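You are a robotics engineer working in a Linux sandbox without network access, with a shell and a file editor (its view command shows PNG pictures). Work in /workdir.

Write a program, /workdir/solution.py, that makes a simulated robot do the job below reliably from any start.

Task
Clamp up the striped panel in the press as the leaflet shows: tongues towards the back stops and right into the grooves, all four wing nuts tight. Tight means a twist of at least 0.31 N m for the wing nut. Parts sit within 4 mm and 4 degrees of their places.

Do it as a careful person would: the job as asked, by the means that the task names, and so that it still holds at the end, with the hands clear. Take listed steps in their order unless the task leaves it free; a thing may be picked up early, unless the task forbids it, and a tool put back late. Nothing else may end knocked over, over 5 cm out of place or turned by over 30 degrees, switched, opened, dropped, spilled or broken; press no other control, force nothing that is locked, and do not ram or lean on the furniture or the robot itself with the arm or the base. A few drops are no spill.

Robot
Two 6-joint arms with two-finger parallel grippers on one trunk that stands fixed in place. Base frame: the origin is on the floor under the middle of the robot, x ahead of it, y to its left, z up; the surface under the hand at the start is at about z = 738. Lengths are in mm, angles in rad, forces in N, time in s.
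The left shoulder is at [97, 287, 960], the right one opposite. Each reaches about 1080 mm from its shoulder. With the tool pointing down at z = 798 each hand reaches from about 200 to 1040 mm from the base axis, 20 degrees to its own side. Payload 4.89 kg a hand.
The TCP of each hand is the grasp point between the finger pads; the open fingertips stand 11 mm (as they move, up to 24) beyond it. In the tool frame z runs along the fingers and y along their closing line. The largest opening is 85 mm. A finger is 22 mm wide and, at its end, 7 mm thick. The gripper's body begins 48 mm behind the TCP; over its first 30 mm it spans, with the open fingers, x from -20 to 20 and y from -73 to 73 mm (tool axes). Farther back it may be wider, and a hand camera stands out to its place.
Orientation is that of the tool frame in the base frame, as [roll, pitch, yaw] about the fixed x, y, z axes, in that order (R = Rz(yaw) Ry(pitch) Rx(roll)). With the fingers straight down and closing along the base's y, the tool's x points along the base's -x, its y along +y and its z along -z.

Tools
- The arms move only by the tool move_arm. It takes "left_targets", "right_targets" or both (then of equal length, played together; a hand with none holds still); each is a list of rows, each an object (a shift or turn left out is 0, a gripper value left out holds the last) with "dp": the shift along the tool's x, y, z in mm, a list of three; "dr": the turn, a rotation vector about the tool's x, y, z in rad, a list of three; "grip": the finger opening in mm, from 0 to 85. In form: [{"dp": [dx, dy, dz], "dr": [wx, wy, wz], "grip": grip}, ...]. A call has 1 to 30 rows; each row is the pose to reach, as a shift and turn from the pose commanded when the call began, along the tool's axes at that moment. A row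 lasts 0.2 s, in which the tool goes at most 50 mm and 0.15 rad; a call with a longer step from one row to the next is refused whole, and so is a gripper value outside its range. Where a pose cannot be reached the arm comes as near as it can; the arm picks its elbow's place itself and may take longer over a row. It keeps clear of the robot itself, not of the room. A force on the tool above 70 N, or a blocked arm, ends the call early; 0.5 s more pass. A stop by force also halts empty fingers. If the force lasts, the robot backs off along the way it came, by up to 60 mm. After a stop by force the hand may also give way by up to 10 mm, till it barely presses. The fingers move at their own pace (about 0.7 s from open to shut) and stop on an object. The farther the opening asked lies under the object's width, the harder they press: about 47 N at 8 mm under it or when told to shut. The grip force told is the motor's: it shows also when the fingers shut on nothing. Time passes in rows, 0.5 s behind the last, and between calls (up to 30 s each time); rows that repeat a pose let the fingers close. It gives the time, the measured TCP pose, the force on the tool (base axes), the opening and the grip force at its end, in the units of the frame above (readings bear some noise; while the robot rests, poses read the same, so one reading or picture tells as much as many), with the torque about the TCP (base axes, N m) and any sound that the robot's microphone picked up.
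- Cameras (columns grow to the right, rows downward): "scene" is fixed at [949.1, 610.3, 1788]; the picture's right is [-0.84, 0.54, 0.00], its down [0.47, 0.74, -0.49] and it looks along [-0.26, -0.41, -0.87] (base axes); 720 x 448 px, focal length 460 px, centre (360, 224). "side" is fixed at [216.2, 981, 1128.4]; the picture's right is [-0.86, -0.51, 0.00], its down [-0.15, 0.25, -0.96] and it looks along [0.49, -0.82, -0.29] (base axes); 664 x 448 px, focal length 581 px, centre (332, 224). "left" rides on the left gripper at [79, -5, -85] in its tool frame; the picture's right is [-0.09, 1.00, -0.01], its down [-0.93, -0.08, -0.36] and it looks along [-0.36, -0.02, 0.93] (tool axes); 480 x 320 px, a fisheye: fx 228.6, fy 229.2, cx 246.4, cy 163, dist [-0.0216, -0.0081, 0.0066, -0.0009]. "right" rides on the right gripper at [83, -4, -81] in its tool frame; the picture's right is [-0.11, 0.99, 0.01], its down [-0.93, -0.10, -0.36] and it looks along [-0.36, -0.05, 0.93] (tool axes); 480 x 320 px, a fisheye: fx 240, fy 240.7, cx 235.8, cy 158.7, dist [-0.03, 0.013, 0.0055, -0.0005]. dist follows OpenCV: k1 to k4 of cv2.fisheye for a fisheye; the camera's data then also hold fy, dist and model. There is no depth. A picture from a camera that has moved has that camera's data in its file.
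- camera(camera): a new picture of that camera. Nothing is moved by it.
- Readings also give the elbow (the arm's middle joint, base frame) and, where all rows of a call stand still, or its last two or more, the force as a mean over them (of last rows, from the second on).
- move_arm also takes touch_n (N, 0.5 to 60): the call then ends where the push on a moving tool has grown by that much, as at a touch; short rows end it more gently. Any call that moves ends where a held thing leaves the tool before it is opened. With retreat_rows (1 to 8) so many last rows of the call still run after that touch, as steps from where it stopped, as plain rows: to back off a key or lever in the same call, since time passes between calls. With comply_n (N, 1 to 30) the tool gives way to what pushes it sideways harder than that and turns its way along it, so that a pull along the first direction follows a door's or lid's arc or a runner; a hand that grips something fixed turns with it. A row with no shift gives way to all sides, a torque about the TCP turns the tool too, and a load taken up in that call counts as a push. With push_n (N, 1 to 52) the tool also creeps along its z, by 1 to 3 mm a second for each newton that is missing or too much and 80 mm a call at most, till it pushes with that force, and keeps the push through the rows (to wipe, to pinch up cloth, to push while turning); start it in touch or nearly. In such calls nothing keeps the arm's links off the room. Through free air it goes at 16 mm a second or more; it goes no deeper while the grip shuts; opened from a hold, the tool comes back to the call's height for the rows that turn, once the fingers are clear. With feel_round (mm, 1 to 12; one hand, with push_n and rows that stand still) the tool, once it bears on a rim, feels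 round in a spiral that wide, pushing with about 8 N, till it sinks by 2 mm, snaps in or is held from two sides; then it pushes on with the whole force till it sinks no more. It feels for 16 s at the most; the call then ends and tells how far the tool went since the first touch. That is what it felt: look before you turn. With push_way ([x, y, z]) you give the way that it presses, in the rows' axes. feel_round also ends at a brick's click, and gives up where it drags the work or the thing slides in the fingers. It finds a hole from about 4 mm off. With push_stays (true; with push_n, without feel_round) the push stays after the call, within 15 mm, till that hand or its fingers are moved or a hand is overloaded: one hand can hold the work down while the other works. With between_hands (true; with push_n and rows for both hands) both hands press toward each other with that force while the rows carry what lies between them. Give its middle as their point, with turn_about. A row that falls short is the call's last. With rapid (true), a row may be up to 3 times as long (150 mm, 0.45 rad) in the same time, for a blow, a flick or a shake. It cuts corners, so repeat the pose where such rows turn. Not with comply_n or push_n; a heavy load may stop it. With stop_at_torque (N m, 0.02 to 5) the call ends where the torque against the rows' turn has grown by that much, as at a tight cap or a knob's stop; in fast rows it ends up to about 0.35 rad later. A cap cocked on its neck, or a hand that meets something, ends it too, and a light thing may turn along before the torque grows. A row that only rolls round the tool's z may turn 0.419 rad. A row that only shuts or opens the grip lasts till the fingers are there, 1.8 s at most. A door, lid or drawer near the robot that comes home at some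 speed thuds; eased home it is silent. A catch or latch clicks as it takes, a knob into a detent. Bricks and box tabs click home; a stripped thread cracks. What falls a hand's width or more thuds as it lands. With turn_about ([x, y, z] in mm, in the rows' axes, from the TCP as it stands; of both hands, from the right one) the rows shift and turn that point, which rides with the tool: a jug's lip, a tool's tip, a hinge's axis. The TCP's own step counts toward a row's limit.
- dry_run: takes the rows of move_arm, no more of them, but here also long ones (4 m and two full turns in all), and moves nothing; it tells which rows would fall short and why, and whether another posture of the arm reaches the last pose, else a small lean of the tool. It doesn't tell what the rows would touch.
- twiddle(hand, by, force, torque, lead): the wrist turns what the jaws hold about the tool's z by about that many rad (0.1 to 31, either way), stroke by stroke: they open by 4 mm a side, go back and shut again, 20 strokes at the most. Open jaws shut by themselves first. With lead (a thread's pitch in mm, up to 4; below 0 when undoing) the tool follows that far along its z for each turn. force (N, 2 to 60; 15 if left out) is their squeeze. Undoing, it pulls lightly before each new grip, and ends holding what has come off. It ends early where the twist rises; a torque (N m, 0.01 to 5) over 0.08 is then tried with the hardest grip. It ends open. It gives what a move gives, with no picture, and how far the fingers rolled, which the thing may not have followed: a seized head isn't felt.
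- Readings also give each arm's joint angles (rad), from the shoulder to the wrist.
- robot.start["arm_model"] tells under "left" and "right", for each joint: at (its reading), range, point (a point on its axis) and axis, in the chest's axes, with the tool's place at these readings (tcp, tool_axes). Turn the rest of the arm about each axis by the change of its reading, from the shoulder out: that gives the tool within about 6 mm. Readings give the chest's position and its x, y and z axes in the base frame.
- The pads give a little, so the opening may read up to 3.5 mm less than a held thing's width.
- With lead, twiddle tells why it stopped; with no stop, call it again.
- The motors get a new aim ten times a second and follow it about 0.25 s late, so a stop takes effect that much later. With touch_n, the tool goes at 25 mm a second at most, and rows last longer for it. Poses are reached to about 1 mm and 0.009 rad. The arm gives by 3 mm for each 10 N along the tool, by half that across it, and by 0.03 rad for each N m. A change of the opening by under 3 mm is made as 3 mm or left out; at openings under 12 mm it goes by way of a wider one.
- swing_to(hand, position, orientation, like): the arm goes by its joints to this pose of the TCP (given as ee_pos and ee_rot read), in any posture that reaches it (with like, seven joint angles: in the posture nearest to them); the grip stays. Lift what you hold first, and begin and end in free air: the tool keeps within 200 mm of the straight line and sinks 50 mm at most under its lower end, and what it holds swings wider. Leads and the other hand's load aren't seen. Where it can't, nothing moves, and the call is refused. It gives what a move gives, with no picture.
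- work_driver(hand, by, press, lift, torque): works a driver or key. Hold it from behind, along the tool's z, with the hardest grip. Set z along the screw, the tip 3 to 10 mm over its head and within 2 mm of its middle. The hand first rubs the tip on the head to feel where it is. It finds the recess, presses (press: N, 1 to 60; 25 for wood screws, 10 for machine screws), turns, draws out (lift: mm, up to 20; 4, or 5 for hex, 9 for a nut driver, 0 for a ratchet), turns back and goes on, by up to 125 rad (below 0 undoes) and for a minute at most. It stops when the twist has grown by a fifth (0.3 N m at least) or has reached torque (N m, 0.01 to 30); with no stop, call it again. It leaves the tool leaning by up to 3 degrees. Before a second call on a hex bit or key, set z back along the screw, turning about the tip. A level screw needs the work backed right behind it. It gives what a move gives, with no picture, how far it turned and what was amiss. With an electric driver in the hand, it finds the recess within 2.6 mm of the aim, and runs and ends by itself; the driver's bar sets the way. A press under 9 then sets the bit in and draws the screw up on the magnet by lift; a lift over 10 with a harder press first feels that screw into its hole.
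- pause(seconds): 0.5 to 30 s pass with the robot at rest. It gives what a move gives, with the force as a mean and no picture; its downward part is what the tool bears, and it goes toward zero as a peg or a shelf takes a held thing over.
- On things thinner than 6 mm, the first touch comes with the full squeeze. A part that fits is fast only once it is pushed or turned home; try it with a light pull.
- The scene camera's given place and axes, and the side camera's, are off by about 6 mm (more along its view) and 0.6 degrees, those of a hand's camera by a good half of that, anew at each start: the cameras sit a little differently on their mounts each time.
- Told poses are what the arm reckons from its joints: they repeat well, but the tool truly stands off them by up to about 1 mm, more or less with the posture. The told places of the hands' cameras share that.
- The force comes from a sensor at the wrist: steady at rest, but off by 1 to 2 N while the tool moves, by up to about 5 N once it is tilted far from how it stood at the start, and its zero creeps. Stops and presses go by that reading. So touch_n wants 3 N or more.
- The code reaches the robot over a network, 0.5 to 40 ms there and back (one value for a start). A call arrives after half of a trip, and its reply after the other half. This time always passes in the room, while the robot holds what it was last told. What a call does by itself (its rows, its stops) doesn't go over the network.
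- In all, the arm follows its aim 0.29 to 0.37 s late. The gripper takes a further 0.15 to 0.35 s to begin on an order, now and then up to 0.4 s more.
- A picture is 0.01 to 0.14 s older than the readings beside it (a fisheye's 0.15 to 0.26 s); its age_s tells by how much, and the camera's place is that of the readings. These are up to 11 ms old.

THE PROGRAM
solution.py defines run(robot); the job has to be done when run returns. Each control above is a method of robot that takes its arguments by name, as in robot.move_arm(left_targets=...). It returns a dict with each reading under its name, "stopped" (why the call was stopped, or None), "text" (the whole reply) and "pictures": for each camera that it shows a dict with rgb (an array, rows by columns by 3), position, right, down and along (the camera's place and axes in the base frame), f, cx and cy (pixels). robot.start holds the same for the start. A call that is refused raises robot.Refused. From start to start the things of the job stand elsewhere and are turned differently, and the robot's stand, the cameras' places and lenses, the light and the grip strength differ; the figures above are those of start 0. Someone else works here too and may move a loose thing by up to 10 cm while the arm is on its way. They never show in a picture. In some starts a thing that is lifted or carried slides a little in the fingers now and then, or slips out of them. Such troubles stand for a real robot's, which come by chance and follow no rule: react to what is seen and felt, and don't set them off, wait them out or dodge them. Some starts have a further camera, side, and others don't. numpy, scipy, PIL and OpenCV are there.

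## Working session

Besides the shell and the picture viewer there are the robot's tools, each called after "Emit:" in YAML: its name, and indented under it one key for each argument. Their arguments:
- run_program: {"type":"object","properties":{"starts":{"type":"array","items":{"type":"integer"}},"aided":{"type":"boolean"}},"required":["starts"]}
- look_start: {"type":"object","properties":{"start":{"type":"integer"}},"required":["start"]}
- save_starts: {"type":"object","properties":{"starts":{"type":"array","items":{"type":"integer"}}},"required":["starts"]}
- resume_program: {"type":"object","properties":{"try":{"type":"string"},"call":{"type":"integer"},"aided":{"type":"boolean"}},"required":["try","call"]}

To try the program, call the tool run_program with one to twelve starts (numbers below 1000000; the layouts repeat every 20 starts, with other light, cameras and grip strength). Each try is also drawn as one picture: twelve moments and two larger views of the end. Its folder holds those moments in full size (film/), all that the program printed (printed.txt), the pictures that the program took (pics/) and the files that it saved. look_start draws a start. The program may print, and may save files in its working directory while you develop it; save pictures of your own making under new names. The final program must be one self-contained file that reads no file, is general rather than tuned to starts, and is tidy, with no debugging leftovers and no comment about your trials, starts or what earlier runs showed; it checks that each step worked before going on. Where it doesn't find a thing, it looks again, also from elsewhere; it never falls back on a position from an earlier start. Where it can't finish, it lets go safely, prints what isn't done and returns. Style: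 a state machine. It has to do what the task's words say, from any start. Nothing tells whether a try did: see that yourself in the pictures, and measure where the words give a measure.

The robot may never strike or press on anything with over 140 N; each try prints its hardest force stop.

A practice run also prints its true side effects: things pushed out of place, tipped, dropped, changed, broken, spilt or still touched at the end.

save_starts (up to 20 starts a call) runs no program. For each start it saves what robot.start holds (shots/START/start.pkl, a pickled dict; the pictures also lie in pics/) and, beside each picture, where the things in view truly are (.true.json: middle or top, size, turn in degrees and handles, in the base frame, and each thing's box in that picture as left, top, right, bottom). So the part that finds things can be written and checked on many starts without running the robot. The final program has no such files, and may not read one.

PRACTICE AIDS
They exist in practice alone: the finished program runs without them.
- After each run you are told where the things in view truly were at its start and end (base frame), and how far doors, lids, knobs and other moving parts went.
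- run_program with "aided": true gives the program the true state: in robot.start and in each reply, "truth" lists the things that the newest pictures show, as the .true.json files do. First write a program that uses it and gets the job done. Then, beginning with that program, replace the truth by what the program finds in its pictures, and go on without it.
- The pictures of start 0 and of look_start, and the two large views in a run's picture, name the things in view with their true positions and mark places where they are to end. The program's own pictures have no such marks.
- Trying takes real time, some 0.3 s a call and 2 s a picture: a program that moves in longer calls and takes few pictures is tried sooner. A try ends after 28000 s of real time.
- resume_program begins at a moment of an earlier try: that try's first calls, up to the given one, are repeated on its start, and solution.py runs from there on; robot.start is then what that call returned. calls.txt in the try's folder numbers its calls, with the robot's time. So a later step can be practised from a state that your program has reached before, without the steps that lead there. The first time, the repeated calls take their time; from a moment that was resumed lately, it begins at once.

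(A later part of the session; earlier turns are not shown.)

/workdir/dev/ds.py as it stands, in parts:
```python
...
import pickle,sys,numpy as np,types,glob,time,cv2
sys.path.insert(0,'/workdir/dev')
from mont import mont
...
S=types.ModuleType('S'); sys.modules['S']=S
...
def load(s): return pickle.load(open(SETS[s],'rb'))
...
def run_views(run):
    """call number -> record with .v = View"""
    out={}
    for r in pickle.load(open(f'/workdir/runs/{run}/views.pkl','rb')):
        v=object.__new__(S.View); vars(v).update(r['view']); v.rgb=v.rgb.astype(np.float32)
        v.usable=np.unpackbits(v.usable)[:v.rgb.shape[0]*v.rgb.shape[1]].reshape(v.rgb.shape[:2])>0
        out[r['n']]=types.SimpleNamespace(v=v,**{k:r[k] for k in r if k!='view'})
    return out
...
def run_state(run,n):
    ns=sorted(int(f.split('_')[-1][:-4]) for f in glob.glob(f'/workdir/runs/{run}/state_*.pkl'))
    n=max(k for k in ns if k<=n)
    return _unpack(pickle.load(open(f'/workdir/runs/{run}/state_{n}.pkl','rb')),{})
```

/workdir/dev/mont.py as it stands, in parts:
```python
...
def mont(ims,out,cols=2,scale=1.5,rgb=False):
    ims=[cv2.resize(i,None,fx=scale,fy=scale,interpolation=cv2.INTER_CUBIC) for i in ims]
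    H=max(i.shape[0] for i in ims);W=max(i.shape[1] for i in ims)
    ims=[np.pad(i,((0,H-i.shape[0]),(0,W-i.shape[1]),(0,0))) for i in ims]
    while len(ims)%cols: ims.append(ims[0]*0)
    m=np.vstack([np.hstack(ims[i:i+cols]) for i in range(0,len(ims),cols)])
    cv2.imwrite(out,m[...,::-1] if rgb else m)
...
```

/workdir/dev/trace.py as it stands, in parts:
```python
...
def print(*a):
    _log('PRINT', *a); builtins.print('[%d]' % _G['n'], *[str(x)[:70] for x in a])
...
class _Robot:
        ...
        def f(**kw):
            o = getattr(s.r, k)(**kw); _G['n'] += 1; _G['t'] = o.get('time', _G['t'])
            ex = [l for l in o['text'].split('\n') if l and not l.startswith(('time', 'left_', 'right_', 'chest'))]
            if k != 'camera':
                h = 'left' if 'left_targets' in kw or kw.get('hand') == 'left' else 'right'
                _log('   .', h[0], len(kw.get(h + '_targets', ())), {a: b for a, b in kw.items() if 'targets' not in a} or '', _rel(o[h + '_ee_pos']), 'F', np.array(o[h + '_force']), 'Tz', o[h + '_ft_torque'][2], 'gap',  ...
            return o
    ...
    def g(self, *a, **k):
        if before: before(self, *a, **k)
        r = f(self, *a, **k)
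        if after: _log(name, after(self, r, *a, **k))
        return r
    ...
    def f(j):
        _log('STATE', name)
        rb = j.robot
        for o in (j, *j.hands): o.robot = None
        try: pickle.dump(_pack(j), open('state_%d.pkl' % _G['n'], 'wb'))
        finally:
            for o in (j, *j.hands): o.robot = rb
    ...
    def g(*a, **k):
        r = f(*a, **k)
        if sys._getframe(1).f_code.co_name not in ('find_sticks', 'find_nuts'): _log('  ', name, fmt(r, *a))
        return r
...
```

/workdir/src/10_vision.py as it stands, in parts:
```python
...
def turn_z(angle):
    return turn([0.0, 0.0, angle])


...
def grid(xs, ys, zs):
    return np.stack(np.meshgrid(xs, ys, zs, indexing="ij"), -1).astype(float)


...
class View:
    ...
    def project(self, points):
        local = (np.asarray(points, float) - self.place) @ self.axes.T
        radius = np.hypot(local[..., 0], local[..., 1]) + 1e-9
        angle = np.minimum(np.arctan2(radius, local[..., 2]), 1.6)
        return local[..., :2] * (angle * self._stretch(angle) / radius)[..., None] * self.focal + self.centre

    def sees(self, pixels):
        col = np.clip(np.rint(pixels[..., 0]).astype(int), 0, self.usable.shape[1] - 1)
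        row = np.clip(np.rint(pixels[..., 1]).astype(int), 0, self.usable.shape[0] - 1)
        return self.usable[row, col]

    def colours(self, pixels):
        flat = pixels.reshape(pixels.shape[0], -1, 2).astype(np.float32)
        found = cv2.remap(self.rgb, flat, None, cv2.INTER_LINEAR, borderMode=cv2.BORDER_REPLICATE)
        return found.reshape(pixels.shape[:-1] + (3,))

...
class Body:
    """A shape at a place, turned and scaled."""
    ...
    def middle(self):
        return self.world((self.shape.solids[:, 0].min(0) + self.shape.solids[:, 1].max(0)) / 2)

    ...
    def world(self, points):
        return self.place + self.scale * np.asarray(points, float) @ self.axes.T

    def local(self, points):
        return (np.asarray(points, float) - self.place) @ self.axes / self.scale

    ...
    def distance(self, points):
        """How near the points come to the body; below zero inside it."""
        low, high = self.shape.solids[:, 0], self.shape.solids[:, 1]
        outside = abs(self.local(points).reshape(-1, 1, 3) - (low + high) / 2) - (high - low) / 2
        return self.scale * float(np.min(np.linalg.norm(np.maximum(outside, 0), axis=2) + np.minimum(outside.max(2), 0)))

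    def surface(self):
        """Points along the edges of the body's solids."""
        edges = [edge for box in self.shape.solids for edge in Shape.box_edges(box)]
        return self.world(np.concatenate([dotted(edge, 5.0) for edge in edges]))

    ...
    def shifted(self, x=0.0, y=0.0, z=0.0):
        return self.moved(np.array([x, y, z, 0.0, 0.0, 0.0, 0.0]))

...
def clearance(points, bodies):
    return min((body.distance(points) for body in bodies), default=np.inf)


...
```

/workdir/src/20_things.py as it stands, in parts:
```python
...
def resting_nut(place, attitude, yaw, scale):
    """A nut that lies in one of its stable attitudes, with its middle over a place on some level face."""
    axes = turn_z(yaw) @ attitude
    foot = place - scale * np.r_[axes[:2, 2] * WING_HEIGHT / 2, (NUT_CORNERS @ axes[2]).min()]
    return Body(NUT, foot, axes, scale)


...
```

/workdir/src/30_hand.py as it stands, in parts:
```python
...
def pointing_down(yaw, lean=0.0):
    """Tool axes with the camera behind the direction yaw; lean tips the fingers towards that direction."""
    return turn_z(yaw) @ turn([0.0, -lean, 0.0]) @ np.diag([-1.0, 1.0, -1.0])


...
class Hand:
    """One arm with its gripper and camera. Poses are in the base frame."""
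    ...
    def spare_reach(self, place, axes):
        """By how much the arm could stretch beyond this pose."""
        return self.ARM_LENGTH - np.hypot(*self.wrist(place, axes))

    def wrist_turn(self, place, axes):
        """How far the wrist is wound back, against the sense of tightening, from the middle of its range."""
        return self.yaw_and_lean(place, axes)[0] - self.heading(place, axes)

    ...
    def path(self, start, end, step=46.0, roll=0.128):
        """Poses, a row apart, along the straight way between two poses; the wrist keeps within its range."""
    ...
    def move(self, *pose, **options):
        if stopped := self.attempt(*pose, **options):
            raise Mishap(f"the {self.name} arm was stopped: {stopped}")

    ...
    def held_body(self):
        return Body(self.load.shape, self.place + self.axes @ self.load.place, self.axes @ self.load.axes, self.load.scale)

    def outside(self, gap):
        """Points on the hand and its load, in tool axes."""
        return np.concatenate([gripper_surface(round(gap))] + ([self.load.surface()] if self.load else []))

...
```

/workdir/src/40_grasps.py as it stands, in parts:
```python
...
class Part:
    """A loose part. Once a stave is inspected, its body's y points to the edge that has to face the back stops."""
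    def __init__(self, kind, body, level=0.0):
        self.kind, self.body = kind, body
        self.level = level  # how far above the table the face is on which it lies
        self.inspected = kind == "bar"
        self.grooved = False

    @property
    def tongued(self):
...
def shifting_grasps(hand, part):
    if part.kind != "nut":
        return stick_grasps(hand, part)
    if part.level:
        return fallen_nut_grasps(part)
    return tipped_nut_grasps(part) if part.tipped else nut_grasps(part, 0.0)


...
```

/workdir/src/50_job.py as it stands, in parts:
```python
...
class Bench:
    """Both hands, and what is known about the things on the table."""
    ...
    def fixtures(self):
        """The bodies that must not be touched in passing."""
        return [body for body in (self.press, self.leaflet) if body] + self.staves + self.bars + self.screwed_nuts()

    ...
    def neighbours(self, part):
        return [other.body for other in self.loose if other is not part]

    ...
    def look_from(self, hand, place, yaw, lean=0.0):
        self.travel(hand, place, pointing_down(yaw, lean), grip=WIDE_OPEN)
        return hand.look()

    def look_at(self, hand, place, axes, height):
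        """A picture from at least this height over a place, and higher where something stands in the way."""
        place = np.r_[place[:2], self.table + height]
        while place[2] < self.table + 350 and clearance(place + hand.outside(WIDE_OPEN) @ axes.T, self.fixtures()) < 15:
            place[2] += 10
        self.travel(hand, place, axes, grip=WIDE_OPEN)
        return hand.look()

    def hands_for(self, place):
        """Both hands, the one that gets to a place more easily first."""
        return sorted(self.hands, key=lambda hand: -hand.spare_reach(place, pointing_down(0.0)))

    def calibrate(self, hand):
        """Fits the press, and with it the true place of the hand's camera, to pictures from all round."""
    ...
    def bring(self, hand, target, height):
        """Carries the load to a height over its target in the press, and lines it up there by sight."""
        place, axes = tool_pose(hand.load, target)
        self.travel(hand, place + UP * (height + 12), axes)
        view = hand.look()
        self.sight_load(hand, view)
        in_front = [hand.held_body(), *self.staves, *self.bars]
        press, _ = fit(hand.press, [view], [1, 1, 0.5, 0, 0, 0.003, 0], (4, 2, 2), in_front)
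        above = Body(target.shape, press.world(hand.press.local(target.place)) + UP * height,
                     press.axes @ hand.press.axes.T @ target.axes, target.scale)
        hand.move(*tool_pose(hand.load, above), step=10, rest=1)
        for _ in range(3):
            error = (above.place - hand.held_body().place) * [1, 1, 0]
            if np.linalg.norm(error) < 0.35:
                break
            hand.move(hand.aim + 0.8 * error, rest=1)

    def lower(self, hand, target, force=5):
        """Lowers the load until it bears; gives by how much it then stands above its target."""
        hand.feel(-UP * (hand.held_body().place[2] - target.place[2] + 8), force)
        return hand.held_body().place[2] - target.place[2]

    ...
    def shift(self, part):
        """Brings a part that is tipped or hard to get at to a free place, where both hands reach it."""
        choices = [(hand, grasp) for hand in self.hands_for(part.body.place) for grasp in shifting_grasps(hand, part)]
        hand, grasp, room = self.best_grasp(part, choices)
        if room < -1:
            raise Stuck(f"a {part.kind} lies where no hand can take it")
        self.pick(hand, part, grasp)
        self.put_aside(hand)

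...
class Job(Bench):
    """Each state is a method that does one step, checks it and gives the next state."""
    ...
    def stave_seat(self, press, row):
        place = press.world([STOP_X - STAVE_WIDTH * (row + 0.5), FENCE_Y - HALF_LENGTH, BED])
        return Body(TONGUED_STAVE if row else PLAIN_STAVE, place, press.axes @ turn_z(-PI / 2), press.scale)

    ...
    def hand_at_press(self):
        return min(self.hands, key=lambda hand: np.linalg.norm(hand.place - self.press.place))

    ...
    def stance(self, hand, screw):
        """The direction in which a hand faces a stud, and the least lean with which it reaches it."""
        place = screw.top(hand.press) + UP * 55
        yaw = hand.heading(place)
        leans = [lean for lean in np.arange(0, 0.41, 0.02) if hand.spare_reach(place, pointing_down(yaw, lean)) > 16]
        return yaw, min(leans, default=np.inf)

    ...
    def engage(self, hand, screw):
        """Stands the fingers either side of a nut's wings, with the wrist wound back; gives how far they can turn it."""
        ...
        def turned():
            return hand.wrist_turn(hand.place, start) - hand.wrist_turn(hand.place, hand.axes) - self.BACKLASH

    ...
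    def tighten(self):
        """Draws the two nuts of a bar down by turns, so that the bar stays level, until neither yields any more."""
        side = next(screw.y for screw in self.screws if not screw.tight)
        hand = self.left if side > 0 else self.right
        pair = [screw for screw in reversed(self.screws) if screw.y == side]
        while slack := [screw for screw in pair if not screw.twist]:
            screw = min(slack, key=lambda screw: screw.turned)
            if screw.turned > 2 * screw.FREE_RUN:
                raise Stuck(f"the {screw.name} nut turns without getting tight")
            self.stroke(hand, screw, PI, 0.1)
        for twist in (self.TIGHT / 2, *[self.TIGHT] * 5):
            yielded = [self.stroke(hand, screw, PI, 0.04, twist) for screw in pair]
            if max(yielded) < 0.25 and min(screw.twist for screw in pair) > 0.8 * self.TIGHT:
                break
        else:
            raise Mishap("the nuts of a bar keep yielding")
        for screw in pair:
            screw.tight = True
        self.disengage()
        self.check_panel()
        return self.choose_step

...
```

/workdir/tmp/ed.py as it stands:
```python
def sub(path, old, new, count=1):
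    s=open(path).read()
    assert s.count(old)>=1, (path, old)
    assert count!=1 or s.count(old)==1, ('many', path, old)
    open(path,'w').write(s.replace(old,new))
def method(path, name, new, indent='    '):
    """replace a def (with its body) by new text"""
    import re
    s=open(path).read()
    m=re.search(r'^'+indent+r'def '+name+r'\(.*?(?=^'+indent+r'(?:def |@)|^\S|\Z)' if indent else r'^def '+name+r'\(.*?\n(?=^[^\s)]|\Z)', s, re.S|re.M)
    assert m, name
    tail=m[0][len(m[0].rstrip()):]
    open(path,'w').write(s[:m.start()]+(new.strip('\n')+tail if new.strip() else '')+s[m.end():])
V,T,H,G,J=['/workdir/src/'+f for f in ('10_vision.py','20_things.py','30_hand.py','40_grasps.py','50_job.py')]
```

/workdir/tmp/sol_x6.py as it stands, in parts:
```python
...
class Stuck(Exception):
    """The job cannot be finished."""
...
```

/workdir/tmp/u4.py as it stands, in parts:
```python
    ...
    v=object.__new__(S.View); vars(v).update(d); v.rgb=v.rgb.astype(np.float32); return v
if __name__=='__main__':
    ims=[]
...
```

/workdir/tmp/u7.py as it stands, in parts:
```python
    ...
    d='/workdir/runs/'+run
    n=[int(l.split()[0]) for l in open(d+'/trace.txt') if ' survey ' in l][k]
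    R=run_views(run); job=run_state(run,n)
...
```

```bash
cd /workdir/tmp; cat > e.py <<'E'
from ed import *
sub(J,"    def lower(self, hand, target, force=5):","    def lower(self, hand, target, force=5, step=2.0):")
sub(J,"target.place[2] + 8), force)","target.place[2] + 8), force, step)")
sub(J,'''        for _ in range(3):
            self.bring(hand, seat, 6)
            if self.lower(hand, seat, 3) < -7:''','''        for _ in range(4):
            self.bring(hand, seat, 6)
            if self.lower(hand, seat, force=3, step=0.8) < -7:''')
sub(J,'''        hand = self.left if side > 0 else self.right
        pair = [screw for screw in reversed(self.screws) if screw.y == side]
''','''        pair = [screw for screw in reversed(self.screws) if screw.y == side]
        hand = min(self.hands, key=lambda hand: self.stance(hand, pair[-1])[1] + 0.2 * (hand.side * side < 0))
''')
E
python3 e.py; cat > /workdir/dev/mock.py <<'E'
"""kinematic mock on mixed layouts: mock.py FIRST LAST"""
import sys,re,copy,traceback,collections; sys.path.insert(0,'/workdir/dev')
from ds import *
LAY={}
for d in sorted(glob.glob('/workdir/runs/03[45]_start*')):
    run=d.split('/')[-1]; n=next(int(l.split()[0]) for l in open(d+'/trace.txt') if 'STATE lay_stave' in l)
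    j=run_state(run,n)
    for p in j.loose:
        if not hasattr(p,'grooved'): p.grooved=bool(p.groove and p.groove>.15)
    LAY[int(run.split('start')[1])%20]=j
START=pickle.load(open('/workdir/shots/0/start.pkl','rb'))
class R:
    start=START
    class Refused(Exception): pass
G={}
def note(x):
    if x not in G['notes']: G['notes'].append(x)
def caller(): return '<'.join(f.name for f in traceback.extract_stack()[::-1] if f.filename=='all' and f.name not in('attempt','move','run','feel'))
def play(h,poses,grip=None,**o):
    j=G['job']; G['calls']+=1
    if G['calls']>900: raise RuntimeError('endless')
    if grip is not None: h.gap=G['width'] if grip==0 and G['width'] else grip
    if o.get('touch_n')==4 and poses[-1][0][2]>h.aim[2]+5: return 'touch'
    sp=min(h.spare_reach(*p) for p in poses)
    if not sp>-3: note('reach %.0f end %.0f %s'%(sp,h.spare_reach(*poses[-1]),caller()))
    wt=max(abs(h.wrist_turn(*p)) for p in poses)
    if wt>3.0: note('wrist %.2f %s'%(wt,caller()))
    pts=np.concatenate([p+h.outside(h.gap)@a.T for p,a in poses[::max(1,len(poses)//8)]+poses[-1:]])
    if j.leaflet and (c:=j.leaflet.distance(pts))<-1: note('leaflet %.0f %s'%(c,caller()))
    if (c:=S.clearance(pts,[p.body for p in j.loose if p is not G['part']]))<-3.5: note('loose %.0f %s'%(c,caller()))
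    if G['width'] and (c:=S.clearance(pts,j.fixtures()))<-1.5: note('fixt %.0f %s'%(c,caller()))
    h.place,h.axes=h.aim,h.aim_axes=poses[-1]
S.Hand.play=play; S.Hand.look=lambda h:None; S.Hand.feel_round=lambda h,r:None
S.Bench.relocate=S.Bench.sight_load=lambda *a:None
S.fit=lambda b,*a,**k:(b,1.)
_pick=S.Bench.pick
def pick(s,h,p,g):
    G['width']=g.width; G['part']=p; G['picks']+=1
    try: _pick(s,h,p,g)
    finally: G['width']=0
S.Bench.pick=pick
def lower(s,h,t,**k): h.move(h.aim-S.UP*(h.held_body().place[2]-t.place[2])); return 0.
S.Bench.lower=lower
_ins=S.Bench.inspect_stave
def ins(s,p):
    keep=copy.copy(p.body),p.grooved; _ins(s,p); p.body,p.grooved=keep; p.inspected=True
S.Bench.inspect_stave=ins; S.tongue_sign=S.groove_sign=lambda *a:0.
_inn=S.Bench.inspect_nut
def inn(s,p): S.identify_nut=lambda *a:(p.body,1.); _inn(s,p)
S.Bench.inspect_nut=inn
def check(s):
    h=s.hand_at_press(); s.look_at(h,h.press.world([6,48,0]),S.pointing_down(h.press.yaw-S.PI/2),185)
    s.staves=[s.stave_seat(s.press,r) for r in range(len(s.staves))]; s.misfits=[(0,0)]*len(s.staves)
S.Job.check_panel=check
def stroke(s,h,sc,angle,pace,twist=0.):
    s.engage(h,sc); sc.turned=sc.FREE_RUN; sc.twist=2*(pace<.2); return 0.
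S.Job.stroke=stroke
def bearings(s):
    if s.mishaps: raise S.Stuck('mishap')
    for h in s.hands: s.calibrate(h)
    for h in s.hands:
        for x,y,z,l in s.SURVEY_POSTS[0]+s.SURVEY_POSTS[1]: s.look_from(h,[x,h.side*y,s.table+z],0.,l)
    return s.choose_step
S.Job.find_bearings=bearings
S.print=lambda x:note(x) if 'clamped' not in x else None
def make(seed):
    rng=np.random.default_rng(seed); a,b=(seed,seed) if seed<20 else rng.integers(20,size=2); A,B=LAY[a],LAY[b]
    press=S.Body(S.PRESS,B.press.place,B.press.axes,A.press.scale)
    mv=lambda o:S.Body(o.shape,press.world(A.press.local(o.place)),press.axes@A.press.axes.T@o.axes,o.scale)
    j=S.Job(R()); j.press=press; j.leaflet=A.leaflet and mv(A.leaflet)
    for h in j.hands: h.press=press; h.sight=rng.uniform(84,117)
    for p in A.loose:
        q=S.Part(p.kind,mv(p.body)); q.grooved=p.grooved; j.loose.append(q)
        if q.tipped: q.body=S.resting_nut(np.r_[q.body.middle[:2],press.place[2]],S.UPRIGHT,0.,press.scale)
    for q in j.loose if seed>=20 else ():
        for _ in range(30):
            c=q.body.shifted(*rng.normal(0,18,2)).turned(yaw=rng.uniform(0,6.3) if q.kind=='nut' else rng.normal(0,.1)+np.pi*rng.integers(2))
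            if S.clearance(c.surface(),j.fixtures()+j.neighbours(q))>14 and np.hypot(c.place[0]-97,abs(c.place[1])-287)<975: q.body=c; break
    return j,(int(a),int(b))
def go(seed):
    j,ab=make(seed); G.update(job=j,notes=[],width=0,part=None,calls=0,picks=0)
    far=max(np.hypot(p.body.place[0]-97,abs(p.body.place[1])-287) for p in j.loose)
    try: j.run()
    except Exception as e: note('EXC '+repr(e)+traceback.format_exc()[-300:])
    if G['notes']: print(seed,ab,'far %d picks %d'%(far,G['picks']),'; '.join(G['notes'][:5]),flush=True)
if __name__=='__main__':
    for seed in range(int(sys.argv[1]),int(sys.argv[2])): go(seed)
E
cd /workdir; time (python3 dev/mock.py 0 10 > tmp/m0.txt & python3 dev/mock.py 10 20 > tmp/m1.txt; wait); cat tmp/m0.txt tmp/m1.txt | cut -c1-330
```

```text
real	1m13.095s
user	2m13.327s
sys	0m1.758s
```

```bash
cd /workdir; (timeout 560 python3 dev/mock.py 20 85 > tmp/m0.txt 2>&1 & timeout 560 python3 dev/mock.py 85 150 > tmp/m1.txt 2>&1; wait); cat tmp/m0.txt tmp/m1.txt | cut -c1-300
```

```text
(no output)
```

```bash
cd /workdir/dev; python3 - <<'E'
from mock import *
import mock
for s in (4,21,22):
    go(s); j=G['job']; print(s,G['calls'],G['picks'],[x.tight for x in j.screws],G['notes'])
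_m=mock.make
def bad(kind,place,yaw=None):
    def f(seed):
        j,ab=_m(seed); p=next(p for p in j.loose if p.kind==kind); p.body.place[:2]=place
        if yaw is not None: p.body.axes=S.turn_z(yaw)
        return j,(kind,place)
    mock.make=f; go(0); print('  done',kind,place,G['picks'])
bad('nut',[1150,-430]); bad('nut',[1100,-430]); bad('nut',[330,-300]); bad('nut',[600,650]); bad('bar',[1080,450],0.); bad('bar',[1030,450],1.57); bad('walnut',[380,-500],1.2);bad('walnut',[450,0],1.5)
E
```

```text
4 337 13 [True, True, True, True] []
21 313 11 [True, True, True, True] []
22 322 12 [True, True, True, True] []
0 ('nut', [1150, -430]) far 1062 picks 10 Cannot go on: a nut lies where no hand can take it.; Not done: only 0 of 4 nuts are tight.
  done nut [1150, -430] 10
  done nut [1100, -430] 12
  done nut [330, -300] 11
  done nut [600, 650] 11
  done bar [1080, 450] 12
0 ('bar', [1030, 450]) far 947 picks 6 Cannot go on: a bar lies where no hand can take it.; Not done: only 1 of 2 bars are laid, only 0 of 4 nuts are tight.
  done bar [1030, 450] 6
  done walnut [380, -500] 11
  done walnut [450, 0] 11
```

```bash
cd /workdir/tmp; cat > e.py <<'E'
from ed import *
sub(G,'''        self.grooved = False
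''','''        self.grooved = False
        self.shifts = 0
''')
sub(J,'''        choices = [(hand, grasp) for hand in self.hands_for(part.body.place) for grasp in shifting_grasps(hand, part)]
''','''        part.shifts += 1
        if part.shifts > 8:
            raise Stuck(f"a {part.kind} does not come to lie so that it can be used")
        choices = [(hand, grasp) for hand in self.hands_for(part.body.place) for grasp in shifting_grasps(hand, part)]
''')
E
python3 e.py; rm -f a1.png; python3 - <<'E'
import sys; sys.path.insert(0,'/workdir/dev')
from ds import *
ims=[]
for d in sorted(glob.glob('/workdir/runs/03[45]_start*'))[:20]:
    run=d.split('/')[-1]; R=run_views(run); j=run_state(run,120); L=j.leaflet
    g=L.world(S.grid([0],np.arange(200,-200,-1.3),np.arange(282,0,-1.3))[0].transpose(1,0,2))
    best=max((R[k].v for k in R if k<140),key=lambda v:v.sees(v.project(g[::8,::8])).mean()**4/np.linalg.norm(v.place-L.middle)*max(0,-L.local(v.place)[0])/np.linalg.norm(v.place-L.middle))
    ims.append(best.colours(best.project(g)).astype(np.uint8)[...,::-1])
mont(ims,'/workdir/tmp/a1.png',5,1)
E
ls a1.png
```

```text
a1.png
```

View /workdir/tmp/a1.png

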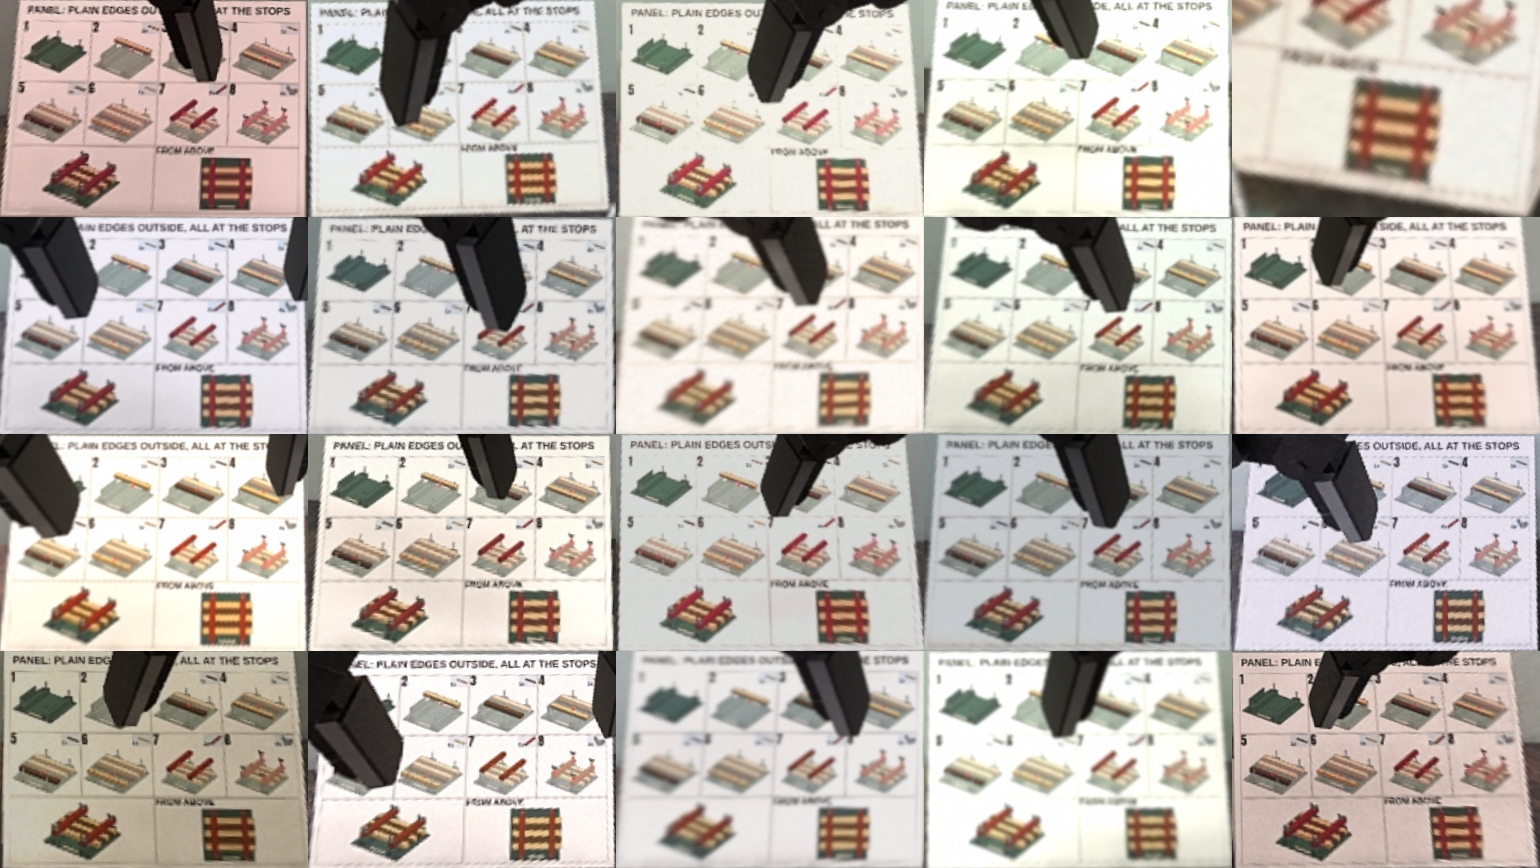

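```bash
cd /workdir && wc -l src/* && cat build.py
```

```text
   25 src/00_head.py
  335 src/10_vision.py
  323 src/20_things.py
  199 src/30_hand.py
  123 src/40_grasps.py
  709 src/50_job.py
 1714 total
"""build.py [final] | [resume TRY N FIRST [extra.py]]"""
import sys,glob,pickle
s=''.join(open(f).read() for f in sorted(glob.glob('/workdir/src/*.py')))
a=sys.argv[1:]
if a[:1]!=['final']: s+=open('/workdir/dev/trace.py').read()
if a[:1]==['resume']:
    s+='\n_RESUME=%r\n'%pickle.dumps((int(a[2]),pickle.load(open(f'/workdir/runs/{a[1]}/state_{a[2]}.pkl','rb')),a[3]))
    for f in a[4:]: s+=open(f).read()
elif a[:1]==['with']:
    for f in a[1:]: s+=open(f).read()
compile(s,'solution.py','exec'); open('/workdir/solution.py','w').write(s)
```

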